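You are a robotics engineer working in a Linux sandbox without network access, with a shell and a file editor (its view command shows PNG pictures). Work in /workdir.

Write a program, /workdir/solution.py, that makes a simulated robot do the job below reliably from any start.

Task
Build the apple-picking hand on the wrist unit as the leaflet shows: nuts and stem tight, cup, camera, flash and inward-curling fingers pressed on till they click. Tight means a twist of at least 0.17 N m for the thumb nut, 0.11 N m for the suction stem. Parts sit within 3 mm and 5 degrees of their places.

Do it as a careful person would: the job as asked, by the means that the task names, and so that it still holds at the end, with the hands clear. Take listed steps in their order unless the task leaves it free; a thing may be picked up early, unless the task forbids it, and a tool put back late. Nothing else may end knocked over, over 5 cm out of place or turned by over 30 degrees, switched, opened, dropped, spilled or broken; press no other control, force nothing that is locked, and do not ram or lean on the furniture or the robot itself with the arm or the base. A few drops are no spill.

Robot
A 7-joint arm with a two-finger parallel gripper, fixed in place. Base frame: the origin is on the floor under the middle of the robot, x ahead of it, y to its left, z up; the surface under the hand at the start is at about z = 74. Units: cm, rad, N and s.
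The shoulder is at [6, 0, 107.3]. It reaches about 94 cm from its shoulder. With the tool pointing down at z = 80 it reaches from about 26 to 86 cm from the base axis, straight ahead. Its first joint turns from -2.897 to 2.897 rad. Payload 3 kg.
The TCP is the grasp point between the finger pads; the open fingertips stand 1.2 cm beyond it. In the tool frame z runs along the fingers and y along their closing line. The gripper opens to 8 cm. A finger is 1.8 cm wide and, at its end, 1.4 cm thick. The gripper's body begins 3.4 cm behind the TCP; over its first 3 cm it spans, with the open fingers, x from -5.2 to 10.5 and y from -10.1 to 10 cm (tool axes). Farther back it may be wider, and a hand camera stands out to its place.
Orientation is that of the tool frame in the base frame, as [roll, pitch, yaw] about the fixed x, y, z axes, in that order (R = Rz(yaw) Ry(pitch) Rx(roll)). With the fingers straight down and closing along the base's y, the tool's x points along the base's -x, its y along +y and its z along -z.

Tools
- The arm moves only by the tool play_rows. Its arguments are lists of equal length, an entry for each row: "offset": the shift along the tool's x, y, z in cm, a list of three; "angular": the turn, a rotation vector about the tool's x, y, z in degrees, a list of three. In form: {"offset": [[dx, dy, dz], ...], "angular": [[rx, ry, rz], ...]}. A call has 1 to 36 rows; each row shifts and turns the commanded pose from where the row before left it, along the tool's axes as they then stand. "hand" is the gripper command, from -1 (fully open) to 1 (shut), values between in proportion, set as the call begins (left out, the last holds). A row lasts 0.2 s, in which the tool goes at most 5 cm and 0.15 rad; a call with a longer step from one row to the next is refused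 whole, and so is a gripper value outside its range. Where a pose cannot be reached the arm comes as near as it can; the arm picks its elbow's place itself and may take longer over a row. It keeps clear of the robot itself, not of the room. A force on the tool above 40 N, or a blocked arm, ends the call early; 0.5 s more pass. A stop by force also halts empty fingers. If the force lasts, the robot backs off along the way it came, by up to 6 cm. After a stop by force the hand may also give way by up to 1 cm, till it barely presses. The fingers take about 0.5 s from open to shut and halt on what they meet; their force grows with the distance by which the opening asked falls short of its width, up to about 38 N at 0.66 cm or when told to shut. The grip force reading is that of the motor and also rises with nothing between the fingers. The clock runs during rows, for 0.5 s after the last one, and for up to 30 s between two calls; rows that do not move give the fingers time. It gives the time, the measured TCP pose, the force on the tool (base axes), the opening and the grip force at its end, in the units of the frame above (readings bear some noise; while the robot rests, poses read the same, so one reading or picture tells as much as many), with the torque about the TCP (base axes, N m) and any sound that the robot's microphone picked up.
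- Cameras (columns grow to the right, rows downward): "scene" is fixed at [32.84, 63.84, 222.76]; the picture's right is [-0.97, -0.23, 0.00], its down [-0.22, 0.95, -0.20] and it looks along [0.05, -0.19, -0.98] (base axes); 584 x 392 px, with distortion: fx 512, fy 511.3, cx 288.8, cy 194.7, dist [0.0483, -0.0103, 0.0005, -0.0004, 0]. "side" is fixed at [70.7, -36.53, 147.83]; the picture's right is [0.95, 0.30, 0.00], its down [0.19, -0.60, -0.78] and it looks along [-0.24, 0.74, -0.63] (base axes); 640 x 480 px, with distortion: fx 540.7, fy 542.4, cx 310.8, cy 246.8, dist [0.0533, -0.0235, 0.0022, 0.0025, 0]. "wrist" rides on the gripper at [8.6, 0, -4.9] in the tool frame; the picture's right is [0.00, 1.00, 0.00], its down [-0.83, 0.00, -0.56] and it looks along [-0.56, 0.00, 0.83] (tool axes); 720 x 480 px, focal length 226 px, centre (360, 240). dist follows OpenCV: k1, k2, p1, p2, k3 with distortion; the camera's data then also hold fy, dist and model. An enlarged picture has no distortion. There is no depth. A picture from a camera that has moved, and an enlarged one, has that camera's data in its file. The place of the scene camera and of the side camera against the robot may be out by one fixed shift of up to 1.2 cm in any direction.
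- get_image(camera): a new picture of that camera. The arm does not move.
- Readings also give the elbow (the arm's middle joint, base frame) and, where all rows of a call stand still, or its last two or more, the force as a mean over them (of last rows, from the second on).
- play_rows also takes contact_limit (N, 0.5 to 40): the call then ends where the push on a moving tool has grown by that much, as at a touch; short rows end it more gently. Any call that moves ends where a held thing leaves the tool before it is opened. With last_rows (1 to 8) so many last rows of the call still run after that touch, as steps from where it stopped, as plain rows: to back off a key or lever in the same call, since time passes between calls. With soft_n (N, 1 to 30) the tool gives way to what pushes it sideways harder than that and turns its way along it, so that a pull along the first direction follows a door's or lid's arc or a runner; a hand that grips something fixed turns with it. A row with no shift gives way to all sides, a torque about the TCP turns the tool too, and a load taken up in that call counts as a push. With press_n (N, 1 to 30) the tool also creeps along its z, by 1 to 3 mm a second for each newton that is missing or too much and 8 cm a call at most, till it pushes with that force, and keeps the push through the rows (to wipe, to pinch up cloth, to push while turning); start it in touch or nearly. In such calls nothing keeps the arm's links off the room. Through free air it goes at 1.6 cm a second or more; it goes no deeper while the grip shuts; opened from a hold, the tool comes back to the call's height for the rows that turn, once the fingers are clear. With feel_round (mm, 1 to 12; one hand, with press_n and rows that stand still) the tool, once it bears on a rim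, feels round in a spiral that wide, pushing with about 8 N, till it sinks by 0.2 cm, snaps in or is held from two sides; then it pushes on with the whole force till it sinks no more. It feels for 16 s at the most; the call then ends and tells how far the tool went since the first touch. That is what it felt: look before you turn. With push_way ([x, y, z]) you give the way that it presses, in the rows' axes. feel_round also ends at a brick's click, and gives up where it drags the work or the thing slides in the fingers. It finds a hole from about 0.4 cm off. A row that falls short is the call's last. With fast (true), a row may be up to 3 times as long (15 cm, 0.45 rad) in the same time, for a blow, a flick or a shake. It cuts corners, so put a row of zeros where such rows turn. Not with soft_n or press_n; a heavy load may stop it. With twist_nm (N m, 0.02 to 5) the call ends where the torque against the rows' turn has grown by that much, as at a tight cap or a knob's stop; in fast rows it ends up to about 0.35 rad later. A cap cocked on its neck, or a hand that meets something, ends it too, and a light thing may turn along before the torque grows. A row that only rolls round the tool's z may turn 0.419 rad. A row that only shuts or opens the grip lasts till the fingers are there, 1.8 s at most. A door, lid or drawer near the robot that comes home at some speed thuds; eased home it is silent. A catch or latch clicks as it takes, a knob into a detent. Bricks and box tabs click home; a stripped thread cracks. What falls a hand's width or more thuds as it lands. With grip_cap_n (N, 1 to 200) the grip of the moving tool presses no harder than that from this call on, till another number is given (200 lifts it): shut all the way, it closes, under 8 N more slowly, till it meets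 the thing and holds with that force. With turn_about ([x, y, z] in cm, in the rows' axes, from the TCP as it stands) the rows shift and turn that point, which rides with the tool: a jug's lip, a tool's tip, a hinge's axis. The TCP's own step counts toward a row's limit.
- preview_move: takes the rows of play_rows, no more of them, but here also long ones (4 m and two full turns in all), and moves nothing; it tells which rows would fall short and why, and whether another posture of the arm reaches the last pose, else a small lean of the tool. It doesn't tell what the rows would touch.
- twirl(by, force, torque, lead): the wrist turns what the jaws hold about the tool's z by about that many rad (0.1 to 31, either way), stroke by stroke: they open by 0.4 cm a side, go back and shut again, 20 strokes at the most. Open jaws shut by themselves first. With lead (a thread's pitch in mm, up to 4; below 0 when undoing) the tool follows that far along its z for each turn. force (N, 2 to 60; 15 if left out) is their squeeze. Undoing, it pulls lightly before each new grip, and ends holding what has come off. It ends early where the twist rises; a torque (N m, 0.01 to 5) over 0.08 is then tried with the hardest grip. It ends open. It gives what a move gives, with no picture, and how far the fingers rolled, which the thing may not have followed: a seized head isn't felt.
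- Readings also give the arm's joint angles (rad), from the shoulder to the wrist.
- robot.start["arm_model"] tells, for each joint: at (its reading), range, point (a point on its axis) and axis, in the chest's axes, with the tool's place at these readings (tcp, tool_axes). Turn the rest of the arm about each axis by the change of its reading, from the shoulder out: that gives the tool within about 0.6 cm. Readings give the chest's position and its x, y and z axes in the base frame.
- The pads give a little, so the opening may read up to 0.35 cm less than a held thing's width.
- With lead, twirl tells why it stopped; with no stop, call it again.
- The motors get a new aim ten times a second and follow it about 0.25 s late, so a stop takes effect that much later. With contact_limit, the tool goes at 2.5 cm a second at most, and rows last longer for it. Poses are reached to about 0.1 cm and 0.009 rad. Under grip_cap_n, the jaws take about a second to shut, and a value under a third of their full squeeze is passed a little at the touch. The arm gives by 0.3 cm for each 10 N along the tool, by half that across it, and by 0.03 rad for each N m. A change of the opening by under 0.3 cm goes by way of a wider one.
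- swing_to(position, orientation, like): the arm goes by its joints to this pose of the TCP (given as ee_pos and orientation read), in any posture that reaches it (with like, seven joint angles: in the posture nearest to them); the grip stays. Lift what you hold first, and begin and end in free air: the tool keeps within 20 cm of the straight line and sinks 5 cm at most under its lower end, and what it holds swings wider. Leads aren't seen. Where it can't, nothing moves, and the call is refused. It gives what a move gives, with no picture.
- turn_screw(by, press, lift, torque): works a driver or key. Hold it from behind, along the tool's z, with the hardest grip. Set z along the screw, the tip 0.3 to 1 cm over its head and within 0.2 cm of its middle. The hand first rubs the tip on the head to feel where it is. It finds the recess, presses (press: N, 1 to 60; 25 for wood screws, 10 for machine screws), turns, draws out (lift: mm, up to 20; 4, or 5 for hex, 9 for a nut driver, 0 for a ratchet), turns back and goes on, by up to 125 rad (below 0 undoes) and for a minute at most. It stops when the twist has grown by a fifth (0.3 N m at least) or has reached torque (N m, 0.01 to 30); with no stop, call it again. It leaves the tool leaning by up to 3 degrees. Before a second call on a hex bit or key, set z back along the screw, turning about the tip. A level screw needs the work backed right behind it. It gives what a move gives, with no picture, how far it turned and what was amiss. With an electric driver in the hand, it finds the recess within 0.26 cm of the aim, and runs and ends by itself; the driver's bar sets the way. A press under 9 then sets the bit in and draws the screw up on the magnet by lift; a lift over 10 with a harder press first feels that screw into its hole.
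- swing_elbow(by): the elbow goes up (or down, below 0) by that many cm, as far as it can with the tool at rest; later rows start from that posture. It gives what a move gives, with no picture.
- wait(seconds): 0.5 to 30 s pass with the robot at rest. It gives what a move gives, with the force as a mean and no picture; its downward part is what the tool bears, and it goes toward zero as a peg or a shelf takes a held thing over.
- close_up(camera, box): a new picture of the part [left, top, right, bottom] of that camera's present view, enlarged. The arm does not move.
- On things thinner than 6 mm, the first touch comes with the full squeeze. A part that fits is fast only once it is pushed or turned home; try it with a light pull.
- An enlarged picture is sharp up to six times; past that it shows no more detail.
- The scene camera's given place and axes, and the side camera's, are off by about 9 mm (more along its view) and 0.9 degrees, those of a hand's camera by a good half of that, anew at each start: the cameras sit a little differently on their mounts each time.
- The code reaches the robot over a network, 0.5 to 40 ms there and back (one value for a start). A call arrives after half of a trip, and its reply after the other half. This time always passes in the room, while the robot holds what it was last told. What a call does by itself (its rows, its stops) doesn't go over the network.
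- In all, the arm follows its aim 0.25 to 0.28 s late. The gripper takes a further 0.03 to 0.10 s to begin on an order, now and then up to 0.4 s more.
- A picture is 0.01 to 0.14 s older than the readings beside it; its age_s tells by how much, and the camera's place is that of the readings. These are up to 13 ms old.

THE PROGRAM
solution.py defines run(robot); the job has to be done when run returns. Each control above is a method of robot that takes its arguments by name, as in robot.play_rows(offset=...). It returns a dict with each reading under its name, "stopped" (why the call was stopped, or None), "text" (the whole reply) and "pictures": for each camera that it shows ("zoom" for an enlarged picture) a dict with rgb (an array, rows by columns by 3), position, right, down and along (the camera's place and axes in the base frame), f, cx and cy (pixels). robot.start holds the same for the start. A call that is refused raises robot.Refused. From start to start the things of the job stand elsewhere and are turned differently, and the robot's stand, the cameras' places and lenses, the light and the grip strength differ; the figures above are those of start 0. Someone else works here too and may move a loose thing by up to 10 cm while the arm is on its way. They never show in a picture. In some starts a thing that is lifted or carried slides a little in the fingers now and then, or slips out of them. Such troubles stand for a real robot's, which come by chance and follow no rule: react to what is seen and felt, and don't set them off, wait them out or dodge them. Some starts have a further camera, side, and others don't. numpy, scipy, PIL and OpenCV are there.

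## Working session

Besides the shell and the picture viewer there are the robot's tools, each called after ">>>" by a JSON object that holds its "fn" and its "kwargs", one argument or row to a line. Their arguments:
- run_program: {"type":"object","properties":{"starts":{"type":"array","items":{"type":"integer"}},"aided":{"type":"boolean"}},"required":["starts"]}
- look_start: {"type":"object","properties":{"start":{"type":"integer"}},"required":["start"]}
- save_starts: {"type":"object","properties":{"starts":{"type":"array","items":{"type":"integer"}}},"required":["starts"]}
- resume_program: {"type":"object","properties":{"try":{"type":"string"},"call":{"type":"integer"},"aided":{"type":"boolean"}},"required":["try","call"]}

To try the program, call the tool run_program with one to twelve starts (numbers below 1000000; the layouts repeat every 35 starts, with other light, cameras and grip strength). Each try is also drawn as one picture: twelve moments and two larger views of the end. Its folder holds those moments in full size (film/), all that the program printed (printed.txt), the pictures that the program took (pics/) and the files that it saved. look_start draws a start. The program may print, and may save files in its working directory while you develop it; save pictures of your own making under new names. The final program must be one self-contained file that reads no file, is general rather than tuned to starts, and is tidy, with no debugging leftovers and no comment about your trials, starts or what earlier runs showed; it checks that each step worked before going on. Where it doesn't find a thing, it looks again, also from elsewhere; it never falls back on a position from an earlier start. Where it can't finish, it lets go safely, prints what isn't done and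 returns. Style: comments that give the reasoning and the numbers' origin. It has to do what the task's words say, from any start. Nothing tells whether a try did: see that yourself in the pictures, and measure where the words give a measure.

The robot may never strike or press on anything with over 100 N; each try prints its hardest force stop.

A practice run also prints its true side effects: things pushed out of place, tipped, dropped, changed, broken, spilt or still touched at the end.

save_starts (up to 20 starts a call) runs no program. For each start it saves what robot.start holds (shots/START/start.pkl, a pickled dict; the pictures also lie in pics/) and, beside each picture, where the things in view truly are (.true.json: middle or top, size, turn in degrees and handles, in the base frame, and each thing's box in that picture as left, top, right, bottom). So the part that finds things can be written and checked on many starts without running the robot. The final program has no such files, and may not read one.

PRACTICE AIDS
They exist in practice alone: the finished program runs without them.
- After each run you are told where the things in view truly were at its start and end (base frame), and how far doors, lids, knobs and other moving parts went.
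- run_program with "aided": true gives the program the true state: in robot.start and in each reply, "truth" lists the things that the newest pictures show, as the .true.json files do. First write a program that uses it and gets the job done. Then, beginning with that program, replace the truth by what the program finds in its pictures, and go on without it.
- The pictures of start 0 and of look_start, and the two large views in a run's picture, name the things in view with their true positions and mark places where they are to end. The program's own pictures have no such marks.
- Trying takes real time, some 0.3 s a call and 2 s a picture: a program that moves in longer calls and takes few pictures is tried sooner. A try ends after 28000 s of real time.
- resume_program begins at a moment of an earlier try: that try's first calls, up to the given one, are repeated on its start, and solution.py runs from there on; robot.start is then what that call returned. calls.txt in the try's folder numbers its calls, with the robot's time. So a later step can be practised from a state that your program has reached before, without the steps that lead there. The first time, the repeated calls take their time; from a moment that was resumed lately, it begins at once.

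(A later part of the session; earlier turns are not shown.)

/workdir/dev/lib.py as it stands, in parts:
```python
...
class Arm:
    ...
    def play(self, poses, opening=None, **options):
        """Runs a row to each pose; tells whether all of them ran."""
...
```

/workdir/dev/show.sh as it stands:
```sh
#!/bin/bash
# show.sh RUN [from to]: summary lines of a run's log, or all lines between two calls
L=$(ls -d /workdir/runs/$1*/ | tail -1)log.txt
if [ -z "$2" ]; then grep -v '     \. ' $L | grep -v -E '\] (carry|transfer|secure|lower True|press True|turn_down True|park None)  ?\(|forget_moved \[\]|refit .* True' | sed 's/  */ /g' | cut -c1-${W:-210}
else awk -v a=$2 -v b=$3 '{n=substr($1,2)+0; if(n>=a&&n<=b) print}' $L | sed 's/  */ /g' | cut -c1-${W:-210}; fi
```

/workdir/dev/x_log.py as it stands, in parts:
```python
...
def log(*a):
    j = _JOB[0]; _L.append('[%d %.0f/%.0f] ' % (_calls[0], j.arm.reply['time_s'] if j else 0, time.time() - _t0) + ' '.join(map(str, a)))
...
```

View /workdir/runs/022_start3/film.png

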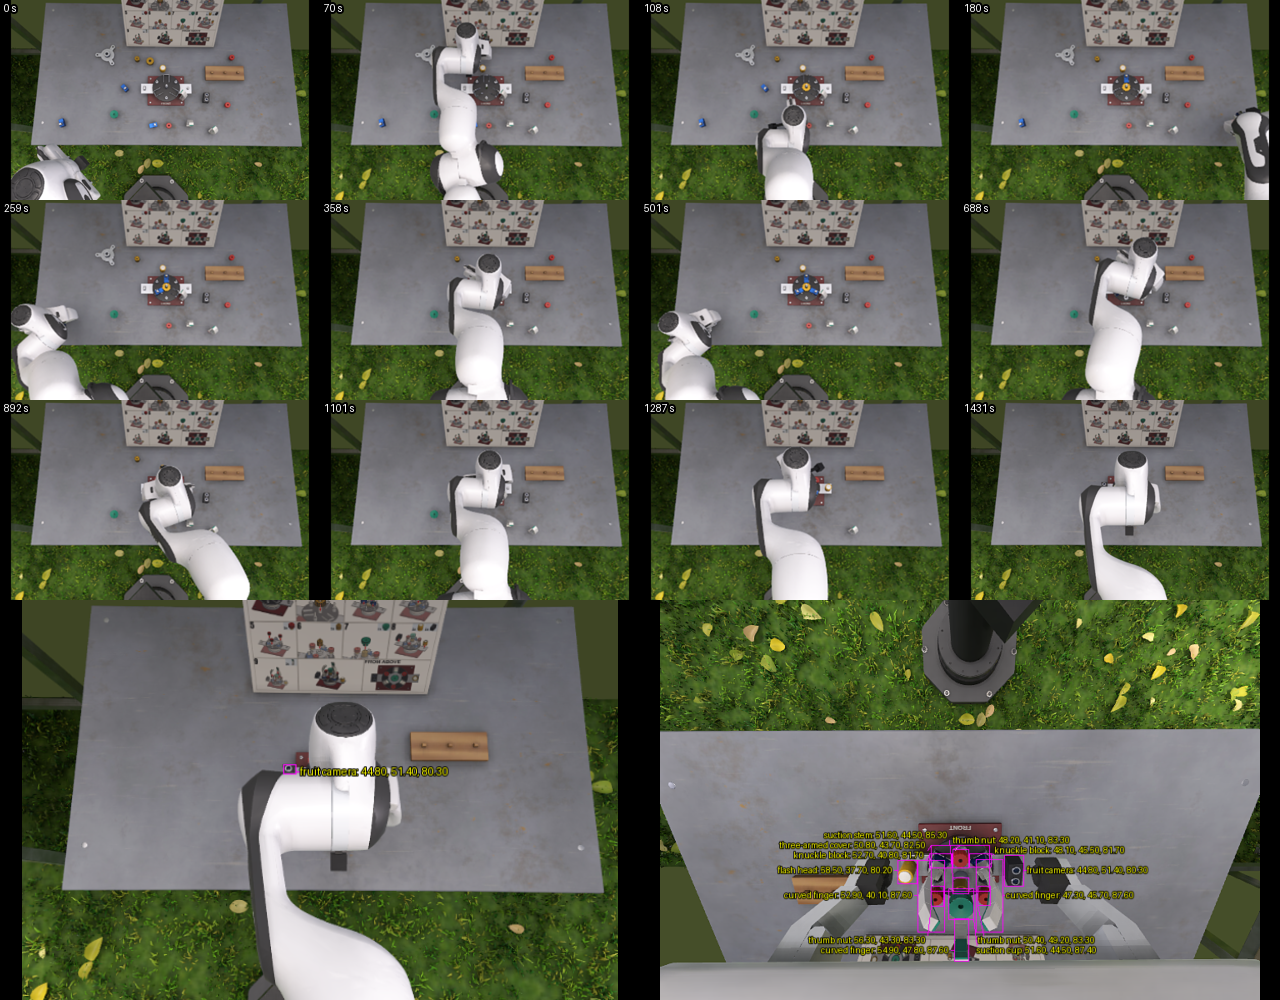

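```bash
cd /workdir && W=200 dev/show.sh 022_start3 186 312 | cut -c1-200
```

```text
[186 301/314] . play offs=1 cont=5 -> [-28.26 16.6 2.4 ] y74.4 t29.9 F [-0.4 0.7 -0.5] Tz -0.01 w 4.33 q7 -2.06 q3 0.13 
[187 302/315] . play offs=4 grip=200 hand=1.0 -> [-28.27 16.58 2.36] y74.4 t29.9 F [-0.08 -0.18 0.03] Tz -0.01 w 2.62 q7 -2.06 q3 0.13 
[189 304/318] . play offs=1 cont=5 -> [-28.12 16.56 6.37] y74.4 t29.9 F [ 0.2 0.3 -1.7] Tz 0.01 w 2.62 q7 -2.06 q3 0.14 
[189 306/318] take vs plan [ 0.24 -0.01 -0.01] [-0.07 0. 0.12] bias [ 0.02 -0. -0.01] [ 0.01 0.2 -0.01] 0.88/0.7 0.88/0.7 (0s)
[190 306/319] . play offs=4 -> [-28.15 16.43 14.82] y74.4 t29.8 F [ 0.3 0.1 -1.3] Tz 0.00 w 2.62 q7 -2.10 q3 0.18 
[191 308/323] . play offs=21 -> [-0.16 0.65 14.71] y-75.2 t30.3 F [-0.4 -0.8 -0.6] Tz -0.01 w 2.62 q7 -0.25 q3 -0.12 
[192 312/324] . play offs=1 cont=5 -> [-0.15 0.61 14.51] y-75.3 t29.9 F [-0.2 0.1 -1.4] Tz -0.02 w 2.62 q7 -0.24 q3 -0.12 
[193 313/325] hold three-armed cover foot [0. 0. 0.] turn [0. 0. 0.] 0.83/0.7
[193 313/325] carry (0s)
[194 313/326] . play offs=1 cont=5 -> [-0.3 0.73 14.25] y-74.7 t29.7 F [-0.3 0.2 -1.3] Tz -0.02 w 2.62 q7 -0.25 q3 -0.12 
[195 314/326] . play offs=1 cont=5 -> [-0.22 0.73 13.79] y-74.9 t30.1 F [-0.2 0.3 -1.3] Tz 0.02 w 2.62 q7 -0.25 q3 -0.12 
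[196 315/327] . play offs=1 cont=5 -> [-0.21 0.94 13.64] y-74.9 t30.1 F [-0.5 -0.2 -1.7] Tz 0.00 w 2.62 q7 -0.25 q3 -0.12 
[197 316/330] . play offs=27 cont=4 -> [-0.28 0.79 10.48] y-74.9 t30.0 F [ 1.6 0.4 -0.4] Tz 0.03 w 2.62 q7 -0.24 q3 -0.11 STOP stopped in row 24: contact 
[198 321/331] . play offs=1 -> [-0.28 0.79 10.48] y-74.9 t30.0 F [-0.2 -0.3 -1.2] Tz 0.01 w 2.62 q7 -0.24 q3 -0.11 
[199 322/333] . play offs=6 cont=8 -> [-0.3 0.87 9.81] y-74.7 t30.1 F [ 1. -0.7 3. ] Tz 0.04 w 2.62 q7 -0.24 q3 -0.11 
[199 324/333] lower True (0s)
[200 324/333] . play offs=1 -> [-0.3 0.87 9.81] y-74.7 t30.1 F [0. 0.6 0. ] Tz 0.08 w 2.62 q7 -0.24 q3 -0.11 
[201 324/334] . play offs=4 hand=0.12 -> [-0.41 0.85 9.81] y-74.8 t30.1 F [-0.11 0.12 0.09] Tz 0.03 w 3.52 q7 -0.24 q3 -0.11 
[202 326/335] . play offs=1 cont=5 -> [-0.82 2.65 13.22] y-74.8 t30.1 F [-0.4 -0.4 -0.3] Tz 0.02 w 3.52 q7 -0.24 q3 -0.10 
[202 328/335] transfer (0s)
[203 328/336] measure three-armed cover h=0.34 [-0.06 0.01 7.79] y149.6 t0.0 d=[-0.03 0.04 0.34] 0.92/0.9 (0s)
[203 328/336] secure TROUBLE the three-armed cover is not home
[203 328/336] next_plan == three-armed cover from [-0.06 0.01 7.79] y149.6 t0.0 grasp [0. 0. 2.35] lean 0/0 cost 0.4+0.4+0.2 open 4.3 laden 1 to [0. 0. 7.45] y150.0 t0.0 (0s)
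[204 328/336] . play offs=1 -> [-0.83 2.71 13.74] y-74.8 t30.1 F [-0.4 -0.7 -0.6] Tz -0.01 w 3.52 q7 -0.24 q3 -0.10 
[205 329/337] . play offs=11 hand=-0.08 -> [-0.13 0. 14.17] y-0.7 t0.1 F [ 0.7 -0.2 -0.2] Tz 0.00 w 4.36 q7 -1.48 q3 0.18 
[206 332/338] forget_moved [] 0.79/1.0 0.70/1.0 0.00/0.0 0.52/1.0 0.63/0.6 0.58/1.0 (0s)
[207 332/339] . play offs=1 cont=5 -> [-0.14 0.01 14.15] y-0.8 t0.1 F [-0.05 -0.02 0.01] Tz 0.01 w 4.36 q7 -1.48 q3 0.18 
[208 333/340] refit three-armed cover True [ 0.05 -0.09 0. ] 0.3 0.67/1.0
[209 333/340] . play offs=1 cont=5 -> [-0.13 0.02 12.69] y-0.8 t0.1 F [-0.1 0.5 -0.2] Tz -0.02 w 4.36 q7 -1.48 q3 0.18 
[210 334/341] . play offs=1 cont=5 -> [ 0.01 -0.09 11.44] y-0.8 t0.4 F [ 0. 0.1 -0.1] Tz -0.02 w 4.36 q7 -1.50 q3 0.15 
[211 335/341] . play offs=1 cont=5 -> [ 0.18 0.03 10.24] y-0.8 t0.4 F [-0.2 0.1 -0.3] Tz 0.02 w 4.36 q7 -1.50 q3 0.14 
[212 336/343] . play offs=4 grip=200 hand=1.0 -> [ 0.18 0.03 10.24] y-0.9 t0.3 F [-0.1 -0.54 -0.07] Tz -0.03 w 2.61 q7 -1.50 q3 0.14 
[214 338/347] . play offs=1 cont=5 -> [ 0.18 0.03 14.16] y-0.8 t0.4 F [ 0.1 0. -0.6] Tz 0.03 w 2.61 q7 -1.51 q3 0.16 
[214 340/347] take vs plan [-0.09 0.02 0.1 ] [-0. 0. -0.11] bias [-0.11 0. 0.25] [-0. 1.4 -0.41] 0.56/0.7 0.56/0.7 0.68/0.8 (0s)
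[215 340/348] . play offs=1 -> [ 0.09 0.03 14.97] y-0.8 t0.4 F [ 0.5 0.6 -0.4] Tz 0.00 w 2.61 q7 -1.51 q3 0.16 
[216 341/351] . play offs=16 -> [-0.04 0.01 14.91] y-120.3 t0.1 F [ 0.1 -0.8 -1. ] Tz 0.03 w 2.64 q7 0.43 q3 -0.20 
[217 344/352] . play offs=1 cont=5 -> [-0.04 0.03 14.77] y-120.2 t0.1 F [ 0.4 -0.6 -1. ] Tz -0.02 w 2.64 q7 0.43 q3 -0.20 
[218 345/353] hold three-armed cover foot [0.01 0. 0.05] turn [-0. 0.11 0.37] 0.54/0.8 0.72/0.8
[218 345/353] carry (0s)
[219 345/354] . play offs=1 cont=5 -> [-0.04 -0.14 14.34] y-120.2 t0.1 F [-0.4 -0.2 -1.5] Tz -0.01 w 2.64 q7 0.43 q3 -0.20 
[220 346/354] . play offs=1 cont=5 -> [-0.06 -0.09 13.92] y-119.7 t0.1 F [-0.7 0.3 -0.5] Tz -0.04 w 2.64 q7 0.42 q3 -0.19 
[221 347/355] . play offs=1 cont=5 -> [ 0.04 -0.09 13.57] y-119.7 t0.1 F [ 0.7 -0.2 -1.5] Tz 0.01 w 2.62 q7 0.42 q3 -0.19 
[222 348/359] . play offs=26 cont=4 -> [-0.02 -0.1 10.32] y-119.7 t0.1 F [-0.3 -0.1 -2. ] Tz 0.01 w 2.63 q7 0.41 q3 -0.17 STOP stopped in row 24: contact 
[223 353/360] . play offs=1 -> [-0.02 -0.12 10.26] y-119.7 t0.1 F [-1.1 0.4 0.5] Tz -0.01 w 2.63 q7 0.41 q3 -0.17 
[224 354/361] . play offs=4 cont=8 -> [-0.01 -0.12 10.26] y-119.7 t0.1 F [-0.5 0.2 1.4] Tz 0.00 w 2.63 q7 0.41 q3 -0.17 STOP stopped in row 4: contact 
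[225 355/362] . play offs=1 -> [-0.01 -0.13 10.31] y-119.7 t0.1 F [ 0.5 0.2 -0.4] Tz -0.02 w 2.63 q7 0.41 q3 -0.17 
[226 356/365] . play offs=4 cont=14 -> [-0.01 -0.11 10.26] y-119.7 t0.1 F [-2.8 -2.6 8.8] Tz 0.06 w 2.63 q7 0.41 q3 -0.17 
[227 357/366] . play offs=1 -> [-0.01 -0.15 10.26] y-119.7 t0.1 F [-0.4 -0.7 4.4] Tz -0.04 w 2.63 q7 0.41 q3 -0.17 
[228 358/384] . play offs=10 pres=8 feel=3 -> [-0.09 -0.14 10.24] y-120.7 t0.4 F [0.34 0.28 6.23] Tz 0.04 w 2.63 q7 0.43 q3 -0.16 
[229 375/385] . play offs=1 -> [-0.11 -0.14 10.24] y-120.8 t0.4 F [ -4.8 -10.3 5.2] Tz 0.02 w 2.63 q7 0.43 q3 -0.16 
[230 376/386] . play offs=3 cont=8 -> [-0.14 -0.16 10.24] y-120.8 t0.4 F [-0.4 -0.8 1. ] Tz -0.01 w 2.62 q7 0.44 q3 -0.15 STOP stopped in row 3: contact 
[231 377/388] . play offs=1 -> [-0.13 -0.15 10.24] y-120.8 t0.5 F [-1.6 -2.7 0.6] Tz 0.01 w 2.62 q7 0.44 q3 -0.16 
[231 378/388] lower False (0s)
[232 378/388] . play offs=1 -> [-0.12 -0.14 10.24] y-120.8 t0.4 F [-2.1 -3. 1.7] Tz 0.05 w 2.64 q7 0.44 q3 -0.16 
[233 378/392] . play offs=16 -> [-0.15 -0.09 14.73] y-120.8 t0.4 F [-0.6 -0.3 -1. ] Tz 0.00 w 2.61 q7 0.45 q3 -0.16 
[234 382/393] . play offs=2 -> [-0.04 0.02 14.91] y-120.8 t0.5 F [0.9 0.2 0. ] Tz -0.02 w 2.61 q7 0.45 q3 -0.16 
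[235 383/393] . play offs=1 cont=5 -> [-0.06 -0.04 14.67] y-120.8 t0.4 F [-0.2 0.1 -0.1] Tz 0.00 w 2.61 q7 0.45 q3 -0.16 
[236 384/394] hold three-armed cover foot [0. 0. 0.] turn [0. 0. 0.] 0.57/0.8
[236 384/394] carry (0s)
[237 384/395] . play offs=1 cont=5 -> [-0.05 -0.03 14.41] y-120.3 t0.4 F [ 0.3 -0.3 -1.3] Tz 0.00 w 2.61 q7 0.44 q3 -0.16 
[238 385/396] . play offs=1 cont=5 -> [ 0.06 -0.14 14.07] y-120.3 t0.5 F [0.3 1.2 0.1] Tz 0.00 w 2.61 q7 0.44 q3 -0.16 
[239 386/397] . play offs=1 cont=5 -> [ 0.05 -0.09 13.58] y-120.3 t0.4 F [-0.1 -0.2 -1.1] Tz -0.02 w 2.61 q7 0.44 q3 -0.16 
[240 386/399] . play offs=26 cont=4 -> [ 0.01 -0.08 12.37] y-120.3 t0.4 F [-0.7 1. 0.3] Tz -0.03 w 2.61 q7 0.43 q3 -0.15 STOP stopped in row 11: contact 
[241 389/400] . play offs=1 -> [ 0.01 -0.08 12.37] y-120.3 t0.3 F [-0.7 -0.1 0.7] Tz 0.03 w 2.61 q7 0.43 q3 -0.15 
[242 390/403] . play offs=18 cont=8 -> [-0.05 -0.12 10.25] y-120.3 t0.1 F [-3.4 -3.1 1.1] Tz -0.01 w 2.64 q7 0.44 q3 -0.15 STOP stopped in row 18: contact 
[243 394/404] . play offs=1 -> [-0.05 -0.13 10.24] y-120.3 t0.1 F [-0.7 0.4 0.1] Tz 0.01 w 2.60 q7 0.44 q3 -0.15 
[244 395/405] . play offs=3 cont=14 -> [-0.05 -0.13 10.24] y-120.3 t0.2 F [-3.2 -3.2 7.7] Tz 0.04 w 2.60 q7 0.44 q3 -0.15 
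[245 396/406] . play offs=1 -> [-0.05 -0.13 10.24] y-120.3 t0.1 F [-0.3 -0.3 0.7] Tz 0.00 w 2.60 q7 0.44 q3 -0.15 
[246 397/416] . play offs=10 pres=8 feel=3 -> [-0.16 -0.26 10.24] y-120.0 t0.3 F [-0.15 -0.54 6.71] Tz 0.00 w 2.61 q7 0.44 q3 -0.14 STOP stopped in row 10: it sank and bears again, or is held from two
[247 404/417] . play offs=1 -> [-0.17 -0.24 10.38] y-120.0 t0.3 F [ 0.3 -0.9 -1.2] Tz -0.01 w 2.61 q7 0.44 q3 -0.14 
[248 404/419] . play offs=4 cont=8 -> [-0.16 -0.2 10.23] y-119.9 t0.3 F [-1. 0. -0.4] Tz -0.05 w 2.61 q7 0.44 q3 -0.14 STOP stopped in row 4: contact 
[249 406/419] . play offs=1 -> [-0.16 -0.26 10.23] y-120.0 t0.3 F [ 2.6 -1. -1.2] Tz -0.03 w 2.61 q7 0.44 q3 -0.14 
[249 407/419] lower False (0s)
[250 407/420] . play offs=1 -> [-0.16 -0.26 10.23] y-120.0 t0.4 F [ 2.8 -0.7 0. ] Tz 0.02 w 2.61 q7 0.44 q3 -0.14 
[251 408/424] . play offs=16 -> [-0.2 -0.35 14.8 ] y-119.9 t0.3 F [-0.5 0.5 -0.9] Tz 0.00 w 2.62 q7 0.45 q3 -0.15 
[252 411/425] . play offs=2 -> [-0.03 -0.21 15. ] y-121.0 t0.5 F [ 0.4 -0.4 -0.3] Tz 0.03 w 2.62 q7 0.46 q3 -0.15 
[253 412/425] . play offs=1 cont=5 -> [ 0.01 -0.18 14.82] y-120.9 t0.4 F [ 0.1 0.2 -1.2] Tz 0.00 w 2.62 q7 0.46 q3 -0.15 
[254 413/426] hold three-armed cover foot [0. 0. 0.] turn [0. 0. 0.] 0.58/0.8
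[254 413/426] carry (0s)
[255 413/427] . play offs=1 cont=5 -> [-0.09 -0.09 14.4 ] y-120.2 t0.1 F [ 0. -0.3 -0.9] Tz -0.04 w 2.62 q7 0.45 q3 -0.15 
[256 414/428] . play offs=1 cont=5 -> [-0.08 -0.09 14.04] y-120.3 t0.1 F [ 1.3 -0.6 -0.3] Tz -0.02 w 2.62 q7 0.45 q3 -0.14 
[257 415/429] . play offs=1 cont=5 -> [-0.08 -0.06 13.57] y-119.8 t0.1 F [-0.4 -0.5 -1.9] Tz -0.01 w 2.62 q7 0.44 q3 -0.14 
[258 416/431] . play offs=26 cont=4 -> [-0. -0.07 12.31] y-119.8 t0.1 F [-1. 0.1 -0.2] Tz 0.00 w 2.62 q7 0.44 q3 -0.14 STOP stopped in row 11: contact 
[259 418/432] . play offs=1 -> [-0. -0.07 12.31] y-119.8 t0.1 F [-1.3 0.9 -0.5] Tz -0.02 w 2.62 q7 0.44 q3 -0.14 
[260 419/436] . play offs=17 cont=8 -> [-0.06 -0.15 10.25] y-119.8 t0.1 F [-0.2 -0.5 -1. ] Tz 0.07 w 2.62 q7 0.44 q3 -0.13 STOP stopped in row 17: contact 
[261 423/437] . play offs=1 -> [-0.06 -0.15 10.25] y-119.8 t0.1 F [ 0.3 -0.2 0.2] Tz -0.03 w 2.62 q7 0.44 q3 -0.13 
[262 424/439] . play offs=4 cont=14 -> [-0.06 -0.14 10.25] y-119.8 t0.1 F [-4. -4.1 8.7] Tz -0.01 w 2.62 q7 0.44 q3 -0.13 
[263 425/440] . play offs=1 -> [-0.06 -0.14 10.25] y-119.8 t0.2 F [-3.1 -1.7 1. ] Tz 0.00 w 2.62 q7 0.44 q3 -0.13 
[264 426/448] . play offs=10 pres=8 feel=3 -> [-0.08 -0.31 10.24] y-120.5 t0.5 F [-1.45 -1.38 6.61] Tz 0.00 w 2.64 q7 0.45 q3 -0.13 STOP stopped in row 10: it sank and bears again, or is held from two
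[265 432/449] . play offs=1 -> [-0.08 -0.31 10.44] y-120.5 t0.5 F [ 0. 0.2 -1.8] Tz -0.01 w 2.64 q7 0.45 q3 -0.13 
[266 433/451] . play offs=5 cont=8 -> [-0.07 -0.32 10.24] y-120.5 t0.6 F [0. 0.3 0.7] Tz 0.04 w 2.64 q7 0.45 q3 -0.13 STOP stopped in row 5: contact 
[267 435/452] . play offs=1 -> [-0.08 -0.33 10.25] y-120.5 t0.6 F [ 3.2 2.6 -0.8] Tz 0.00 w 2.64 q7 0.45 q3 -0.13 
[267 435/452] lower False (0s)
[268 435/453] . play offs=1 -> [-0.08 -0.33 10.25] y-120.5 t0.6 F [ 2.6 2.6 -0.4] Tz 0.03 w 2.64 q7 0.45 q3 -0.13 
[269 436/456] . play offs=16 -> [-0.06 -0.39 14.76] y-120.5 t0.5 F [ 0.2 -0.4 -0.8] Tz 0.01 w 2.64 q7 0.46 q3 -0.13 
[269 440/456] transfer TROUBLE the three-armed cover would not go on
[270 440/459] . play offs=12 -> [-45.59 -8.81 15.19] y-120.3 t0.8 F [ 0.2 0.3 -1.1] Tz 0.03 w 2.64 q7 1.22 q3 0.00 
[271 443/464] . play offs=36 cont=3 -> [-45.24 -9.58 4.31] y-120.3 t0.8 F [-0.3 0.4 -0.8] Tz -0.03 w 2.60 q7 1.23 q3 0.01 
[272 451/466] . play offs=12 cont=3 -> [-45.26 -9.7 2.82] y-120.3 t0.3 F [-0.5 0.2 -0.3] Tz -0.03 w 2.64 q7 1.23 q3 0.01 STOP stopped in row 7: contact 
[273 453/467] . play offs=1 -> [-45.26 -9.7 2.82] y-120.3 t0.3 F [-0.5 0.2 0.3] Tz -0.02 w 2.64 q7 1.23 q3 0.01 
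[274 453/467] . play offs=4 hand=-0.16 -> [-45.25 -9.69 2.82] y-120.3 t0.3 F [-0.28 0.05 -0.25] Tz 0.02 w 4.63 q7 1.23 q3 0.01 
[275 455/468] . play offs=5 -> [-45.24 -9.75 13.46] y-120.3 t0.3 F [0.2 0.1 0.5] Tz 0.02 w 4.63 q7 1.23 q3 0.02 
[276 456/468] . play offs=6 hand=-1.0 -> [-47.94 -11.99 20.42] y-141.2 t20.1 F [ 0.1 0.9 -0.3] Tz -0.02 w 7.98 q7 1.39 q3 0.15 
[278 458/471] . play offs=13 hand=-1.0 -> [-43.03 -12.6 20.43] y-51.2 t20.2 F [ 0.7 1.2 -0.4] Tz 0.05 w 7.98 q7 0.11 q3 0.29 
[280 462/473] . play offs=13 hand=-1.0 -> [-42.45 -7.54 20.45] y39.0 t20.0 F [-1.1 0.6 -0.1] Tz 0.00 w 7.98 q7 -1.20 q3 0.39 
[281 465/475] discover least 0.58 cover [-45.17 -9.46 0. ] y149.9 t0.0 0.82 (1s)
[281 465/475] seek True (1s)
[281 465/475] abandon None (1s)
[281 465/475] next_plan == three-armed cover from [-45.17 -9.46 0. ] y149.9 t0.0 grasp [0. 0. 2.05] lean 0/0 cost 0.2+0.1+0.3 open 4.3 laden 1 to [0. 0. 7.45] y150.0 t0.0 (0s)
[282 465/478] . play offs=15 hand=-0.08 -> [-45.1 -9.46 13.44] y-60.7 t0.1 F [-0.4 -0.3 0.7] Tz -0.02 w 4.31 q7 0.29 q3 0.26 
[283 470/479] forget_moved [] 0.81/1.0 (0s)
[284 470/481] . play offs=2 cont=5 -> [-45.3 -9.47 5.99] y-60.6 t0.1 F [-0.4 -0.2 -0.1] Tz -0.01 w 4.31 q7 0.31 q3 0.24 
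[285 473/481] refit three-armed cover False [0. 0. 0.] 0.0 0.02/1.0
[286 473/482] . play offs=3 -> [-45.16 -9.5 13.45] y-60.6 t0.1 F [0.7 0.4 0.2] Tz 0.00 w 4.31 q7 0.28 q3 0.24 
[287 475/483] . play offs=12 hand=-1.0 -> [-47.97 -11.69 20.46] y-141.4 t20.0 F [-0.8 0.1 -0.3] Tz -0.01 w 8.00 q7 1.41 q3 0.18 
[289 478/485] . play offs=13 hand=-1.0 -> [-42.9 -12.17 20.38] y-51.3 t20.3 F [ 0.4 -0.1 0.7] Tz 0.01 w 8.00 q7 0.11 q3 0.32 
[291 481/487] . play offs=13 hand=-1.0 -> [-42.29 -7.15 20.35] y38.6 t20.1 F [-0.2 0.2 0. ] Tz 0.01 w 8.00 q7 -1.19 q3 0.41 
[292 484/490] discover least 0.58 cover [-45.64 -18.12 0. ] y152.0 t0.0 0.85 (1s)
[292 484/490] seek True (1s)
[292 484/490] take TROUBLE a three-armed cover had to be found again
[292 484/490] transfer TROUBLE a three-armed cover had to be found again
[292 484/490] next_plan == three-armed cover from [-45.64 -18.12 0. ] y152.0 t0.0 grasp [0. 0. 2.05] lean 0/0 cost 0.2+0.1+0.3 open 4.3 laden 1 to [0. 0. 7.45] y150.0 t0.0 (0s)
[293 484/491] . play offs=1 -> [-42.28 -7.27 22.38] y38.6 t20.1 F [ 0.3 -0.4 -0.3] Tz 0.00 w 8.00 q7 -1.21 q3 0.42 
[294 486/491] . swin by=40 -> [-42.31 -7.29 22.42] y38.6 t20.0 F [ 0. 0.3 -0.7] Tz 0.02 w 8.00 q7 -1.28 q3 0.18 
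[295 488/492] . swin posi=[16.56, 69.45, 96.47] orie=[3.14, -0.35, -0.1] like=[1.5, 0.59, 0.0, 1.52, -0.4, 1.09, -1.34] -> [-42.34 -7.14 22.48] y39.0 t20.0 F [-0.4 0.7 -0.1] Tz 0.02 w 8.00 q7 -1.33 q3
[296 488/493] . play offs=15 hand=-0.08 -> [-45.7 -18.1 13.51] y-58.0 t0.1 F [ 0.2 -0.1 0.2] Tz 0.01 w 4.27 q7 0.20 q3 -0.05 
[297 492/494] forget_moved [] 0.77/1.0 (0s)
[298 492/496] . play offs=2 cont=5 -> [-45.73 -18.34 6.07] y-57.9 t0.1 F [0.9 0.9 1.1] Tz 0.01 w 4.27 q7 0.19 q3 -0.05 
[299 496/496] refit three-armed cover True [0.01 0.07 0. ] 0.1 0.70/1.0
[300 496/497] . play offs=1 cont=5 -> [-45.65 -18.26 4.63] y-57.9 t0.1 F [ 0.5 -0.5 -0.6] Tz -0.03 w 4.27 q7 0.18 q3 -0.05 
[301 497/497] . play offs=1 cont=5 -> [-45.69 -18.12 3.4 ] y-57.9 t0.1 F [-0.4 -0.7 -0.9] Tz 0.00 w 4.27 q7 0.18 q3 -0.04 
[302 498/498] . play offs=1 cont=5 -> [-45.64 -17.93 2.08] y-57.9 t0.1 F [ 1.2 -0.3 0.6] Tz -0.02 w 4.27 q7 0.18 q3 -0.04 
[303 499/499] . play offs=4 grip=200 hand=1.0 -> [-45.65 -17.95 2.12] y-57.8 t0.2 F [ 0. -0.07 0.2 ] Tz -0.03 w 2.76 q7 0.18 q3 -0.04 
[305 501/502] . play offs=1 cont=5 -> [-45.61 -18.03 6.08] y-57.9 t0.2 F [-0.2 0.3 -1.2] Tz 0.00 w 2.76 q7 0.19 q3 -0.04 
[305 503/502] take vs plan [-0.03 0. 0.07] [-0. -0. 0.27] bias [ 0.2 -0. -0.11] [ 0. -0.49 -0.01] 0.64/0.8 0.64/0.8 0.71/0.8 (0s)
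[306 503/503] . play offs=4 -> [-45.49 -17.93 14.59] y-57.9 t0.1 F [-0.7 0.6 -0.1] Tz -0.04 w 2.76 q7 0.18 q3 -0.06 
[307 504/507] . play offs=16 -> [-0.11 0.04 14.65] y59.8 t0.1 F [-0.7 -0.3 -0.5] Tz -0.04 w 2.76 q7 -2.58 q3 0.11 
[308 508/507] . play offs=1 cont=5 -> [-0.12 0.04 14.47] y60.3 t0.1 F [ 0.5 0.7 -2. ] Tz -0.03 w 2.76 q7 -2.59 q3 0.11 
[309 509/508] hold three-armed cover foot [0. 0. 0.] turn [0. 0. 0.] 0.71/0.8
[309 509/508] carry (0s)
[310 509/509] . play offs=1 cont=5 -> [-0.01 0.05 14.05] y60.3 t0.1 F [-0.6 0. -1. ] Tz 0.01 w 2.76 q7 -2.59 q3 0.11 
[311 510/509] . play offs=1 cont=5 -> [-0.02 0.05 13.57] y60.3 t0.1 F [ 0.4 -1.4 -0.9] Tz -0.02 w 2.76 q7 -2.59 q3 0.11 
[312 511/510] . play offs=1 cont=5 -> [ 0.09 0.17 13.24] y60.3 t0.1 F [-0.5 -0.4 -0.7] Tz 0.02 w 2.76 q7 -2.59 q3 0.11 
```

```bash
cd /workdir && python3 - <<'E'
import re,glob,numpy as np,collections
rows=[]
for f in sorted(glob.glob('runs/01[4-9]*/log.txt')+glob.glob('runs/02*/log.txt')):
    last=None
    for l in open(f):
        m=re.search(r'\. play.*-> \[(.*?)\] y(\S+) t(\S+)',l)
        if m: last=(np.array(m[1].split(),float),float(m[2]),float(m[3]))
        m=re.search(r'\] measure (.*) h=(\S+) \[(.*?)\]',l)
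        if m and m[2]!='None': rows.append((m[1],float(m[2]),last[2],f.split('/')[1],l.split()[0]))
d=collections.defaultdict(list)
for k,h,t,f,c in rows: d[(k,round(t/15)*15)].append(h)
for k in sorted(d):
    h=np.array(d[k]); print(k,len(h),np.sort(h)[[0,min(1,len(h)-1),len(h)//2,max(0,len(h)-2),-1]])
E
grep -n "def lean_of" -A6 dev/src/*.py | head -20
```

```text
('curved finger', 0) 78 [-0.26 -0.21  0.05  0.29  0.29]
('curved finger', 15) 7 [-0.1  -0.08  0.03  0.06  0.07]
('curved finger', 30) 2 [-0.1  -0.05 -0.05 -0.1  -0.05]
('drive gear', 0) 31 [-0.04 -0.04  0.05  0.13  0.14]
('drive gear', 15) 3 [-0.05  0.03  0.03  0.03  0.24]
('flash head', 0) 23 [-0.01 -0.01  0.04  0.09  0.09]
('flash head', 15) 4 [0.05 0.07 0.1  0.1  0.1 ]
('fruit camera', 0) 25 [-0.01  0.01  0.07  0.16  0.16]
('fruit camera', 30) 2 [0.07 0.25 0.25 0.07 0.25]
('knuckle block', 0) 89 [-0.29 -0.24 -0.    0.22  0.23]
('knuckle block', 15) 8 [-0.18 -0.14  0.05  0.09  0.13]
('suction cup', 0) 20 [0.04 0.07 0.1  0.15 0.15]
('suction cup', 15) 5 [0.07 0.13 0.14 0.17 0.17]
('suction stem', 0) 53 [0.04 0.06 0.16 0.54 0.56]
('suction stem', 15) 8 [0.39 0.44 0.54 0.59 0.64]
('suction stem', 60) 1 [0.49 0.49 0.49 0.49 0.49]
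('three-armed cover', 0) 24 [-0.08 -0.08 -0.01  0.13  0.15]
('three-armed cover', 15) 3 [-0.05  0.08  0.08  0.08  0.12]
('three-armed cover', 30) 3 [0.05 0.14 0.14 0.14 0.34]
('thumb nut', 0) 169 [-0.09 -0.09  0.05  0.66  0.66]
('thumb nut', 15) 6 [0.56 0.58 0.62 0.63 0.64]
('thumb nut', 30) 8 [0.58 0.6  0.64 0.69 0.7 ]
dev/src/f_plan.py:154:def lean_of(tools):
dev/src/f_plan.py-155-    """How far tool poses are from pointing straight down."""
dev/src/f_plan.py-156-    return np.arccos(np.clip(-tools[..., 2, 2], -1, 1))
dev/src/f_plan.py-157-
dev/src/f_plan.py-158-
dev/src/f_plan.py-159-def lean_cost(lean):
dev/src/f_plan.py-160-    return 3 * lean + 0.7 * (lean > 0.1)
```

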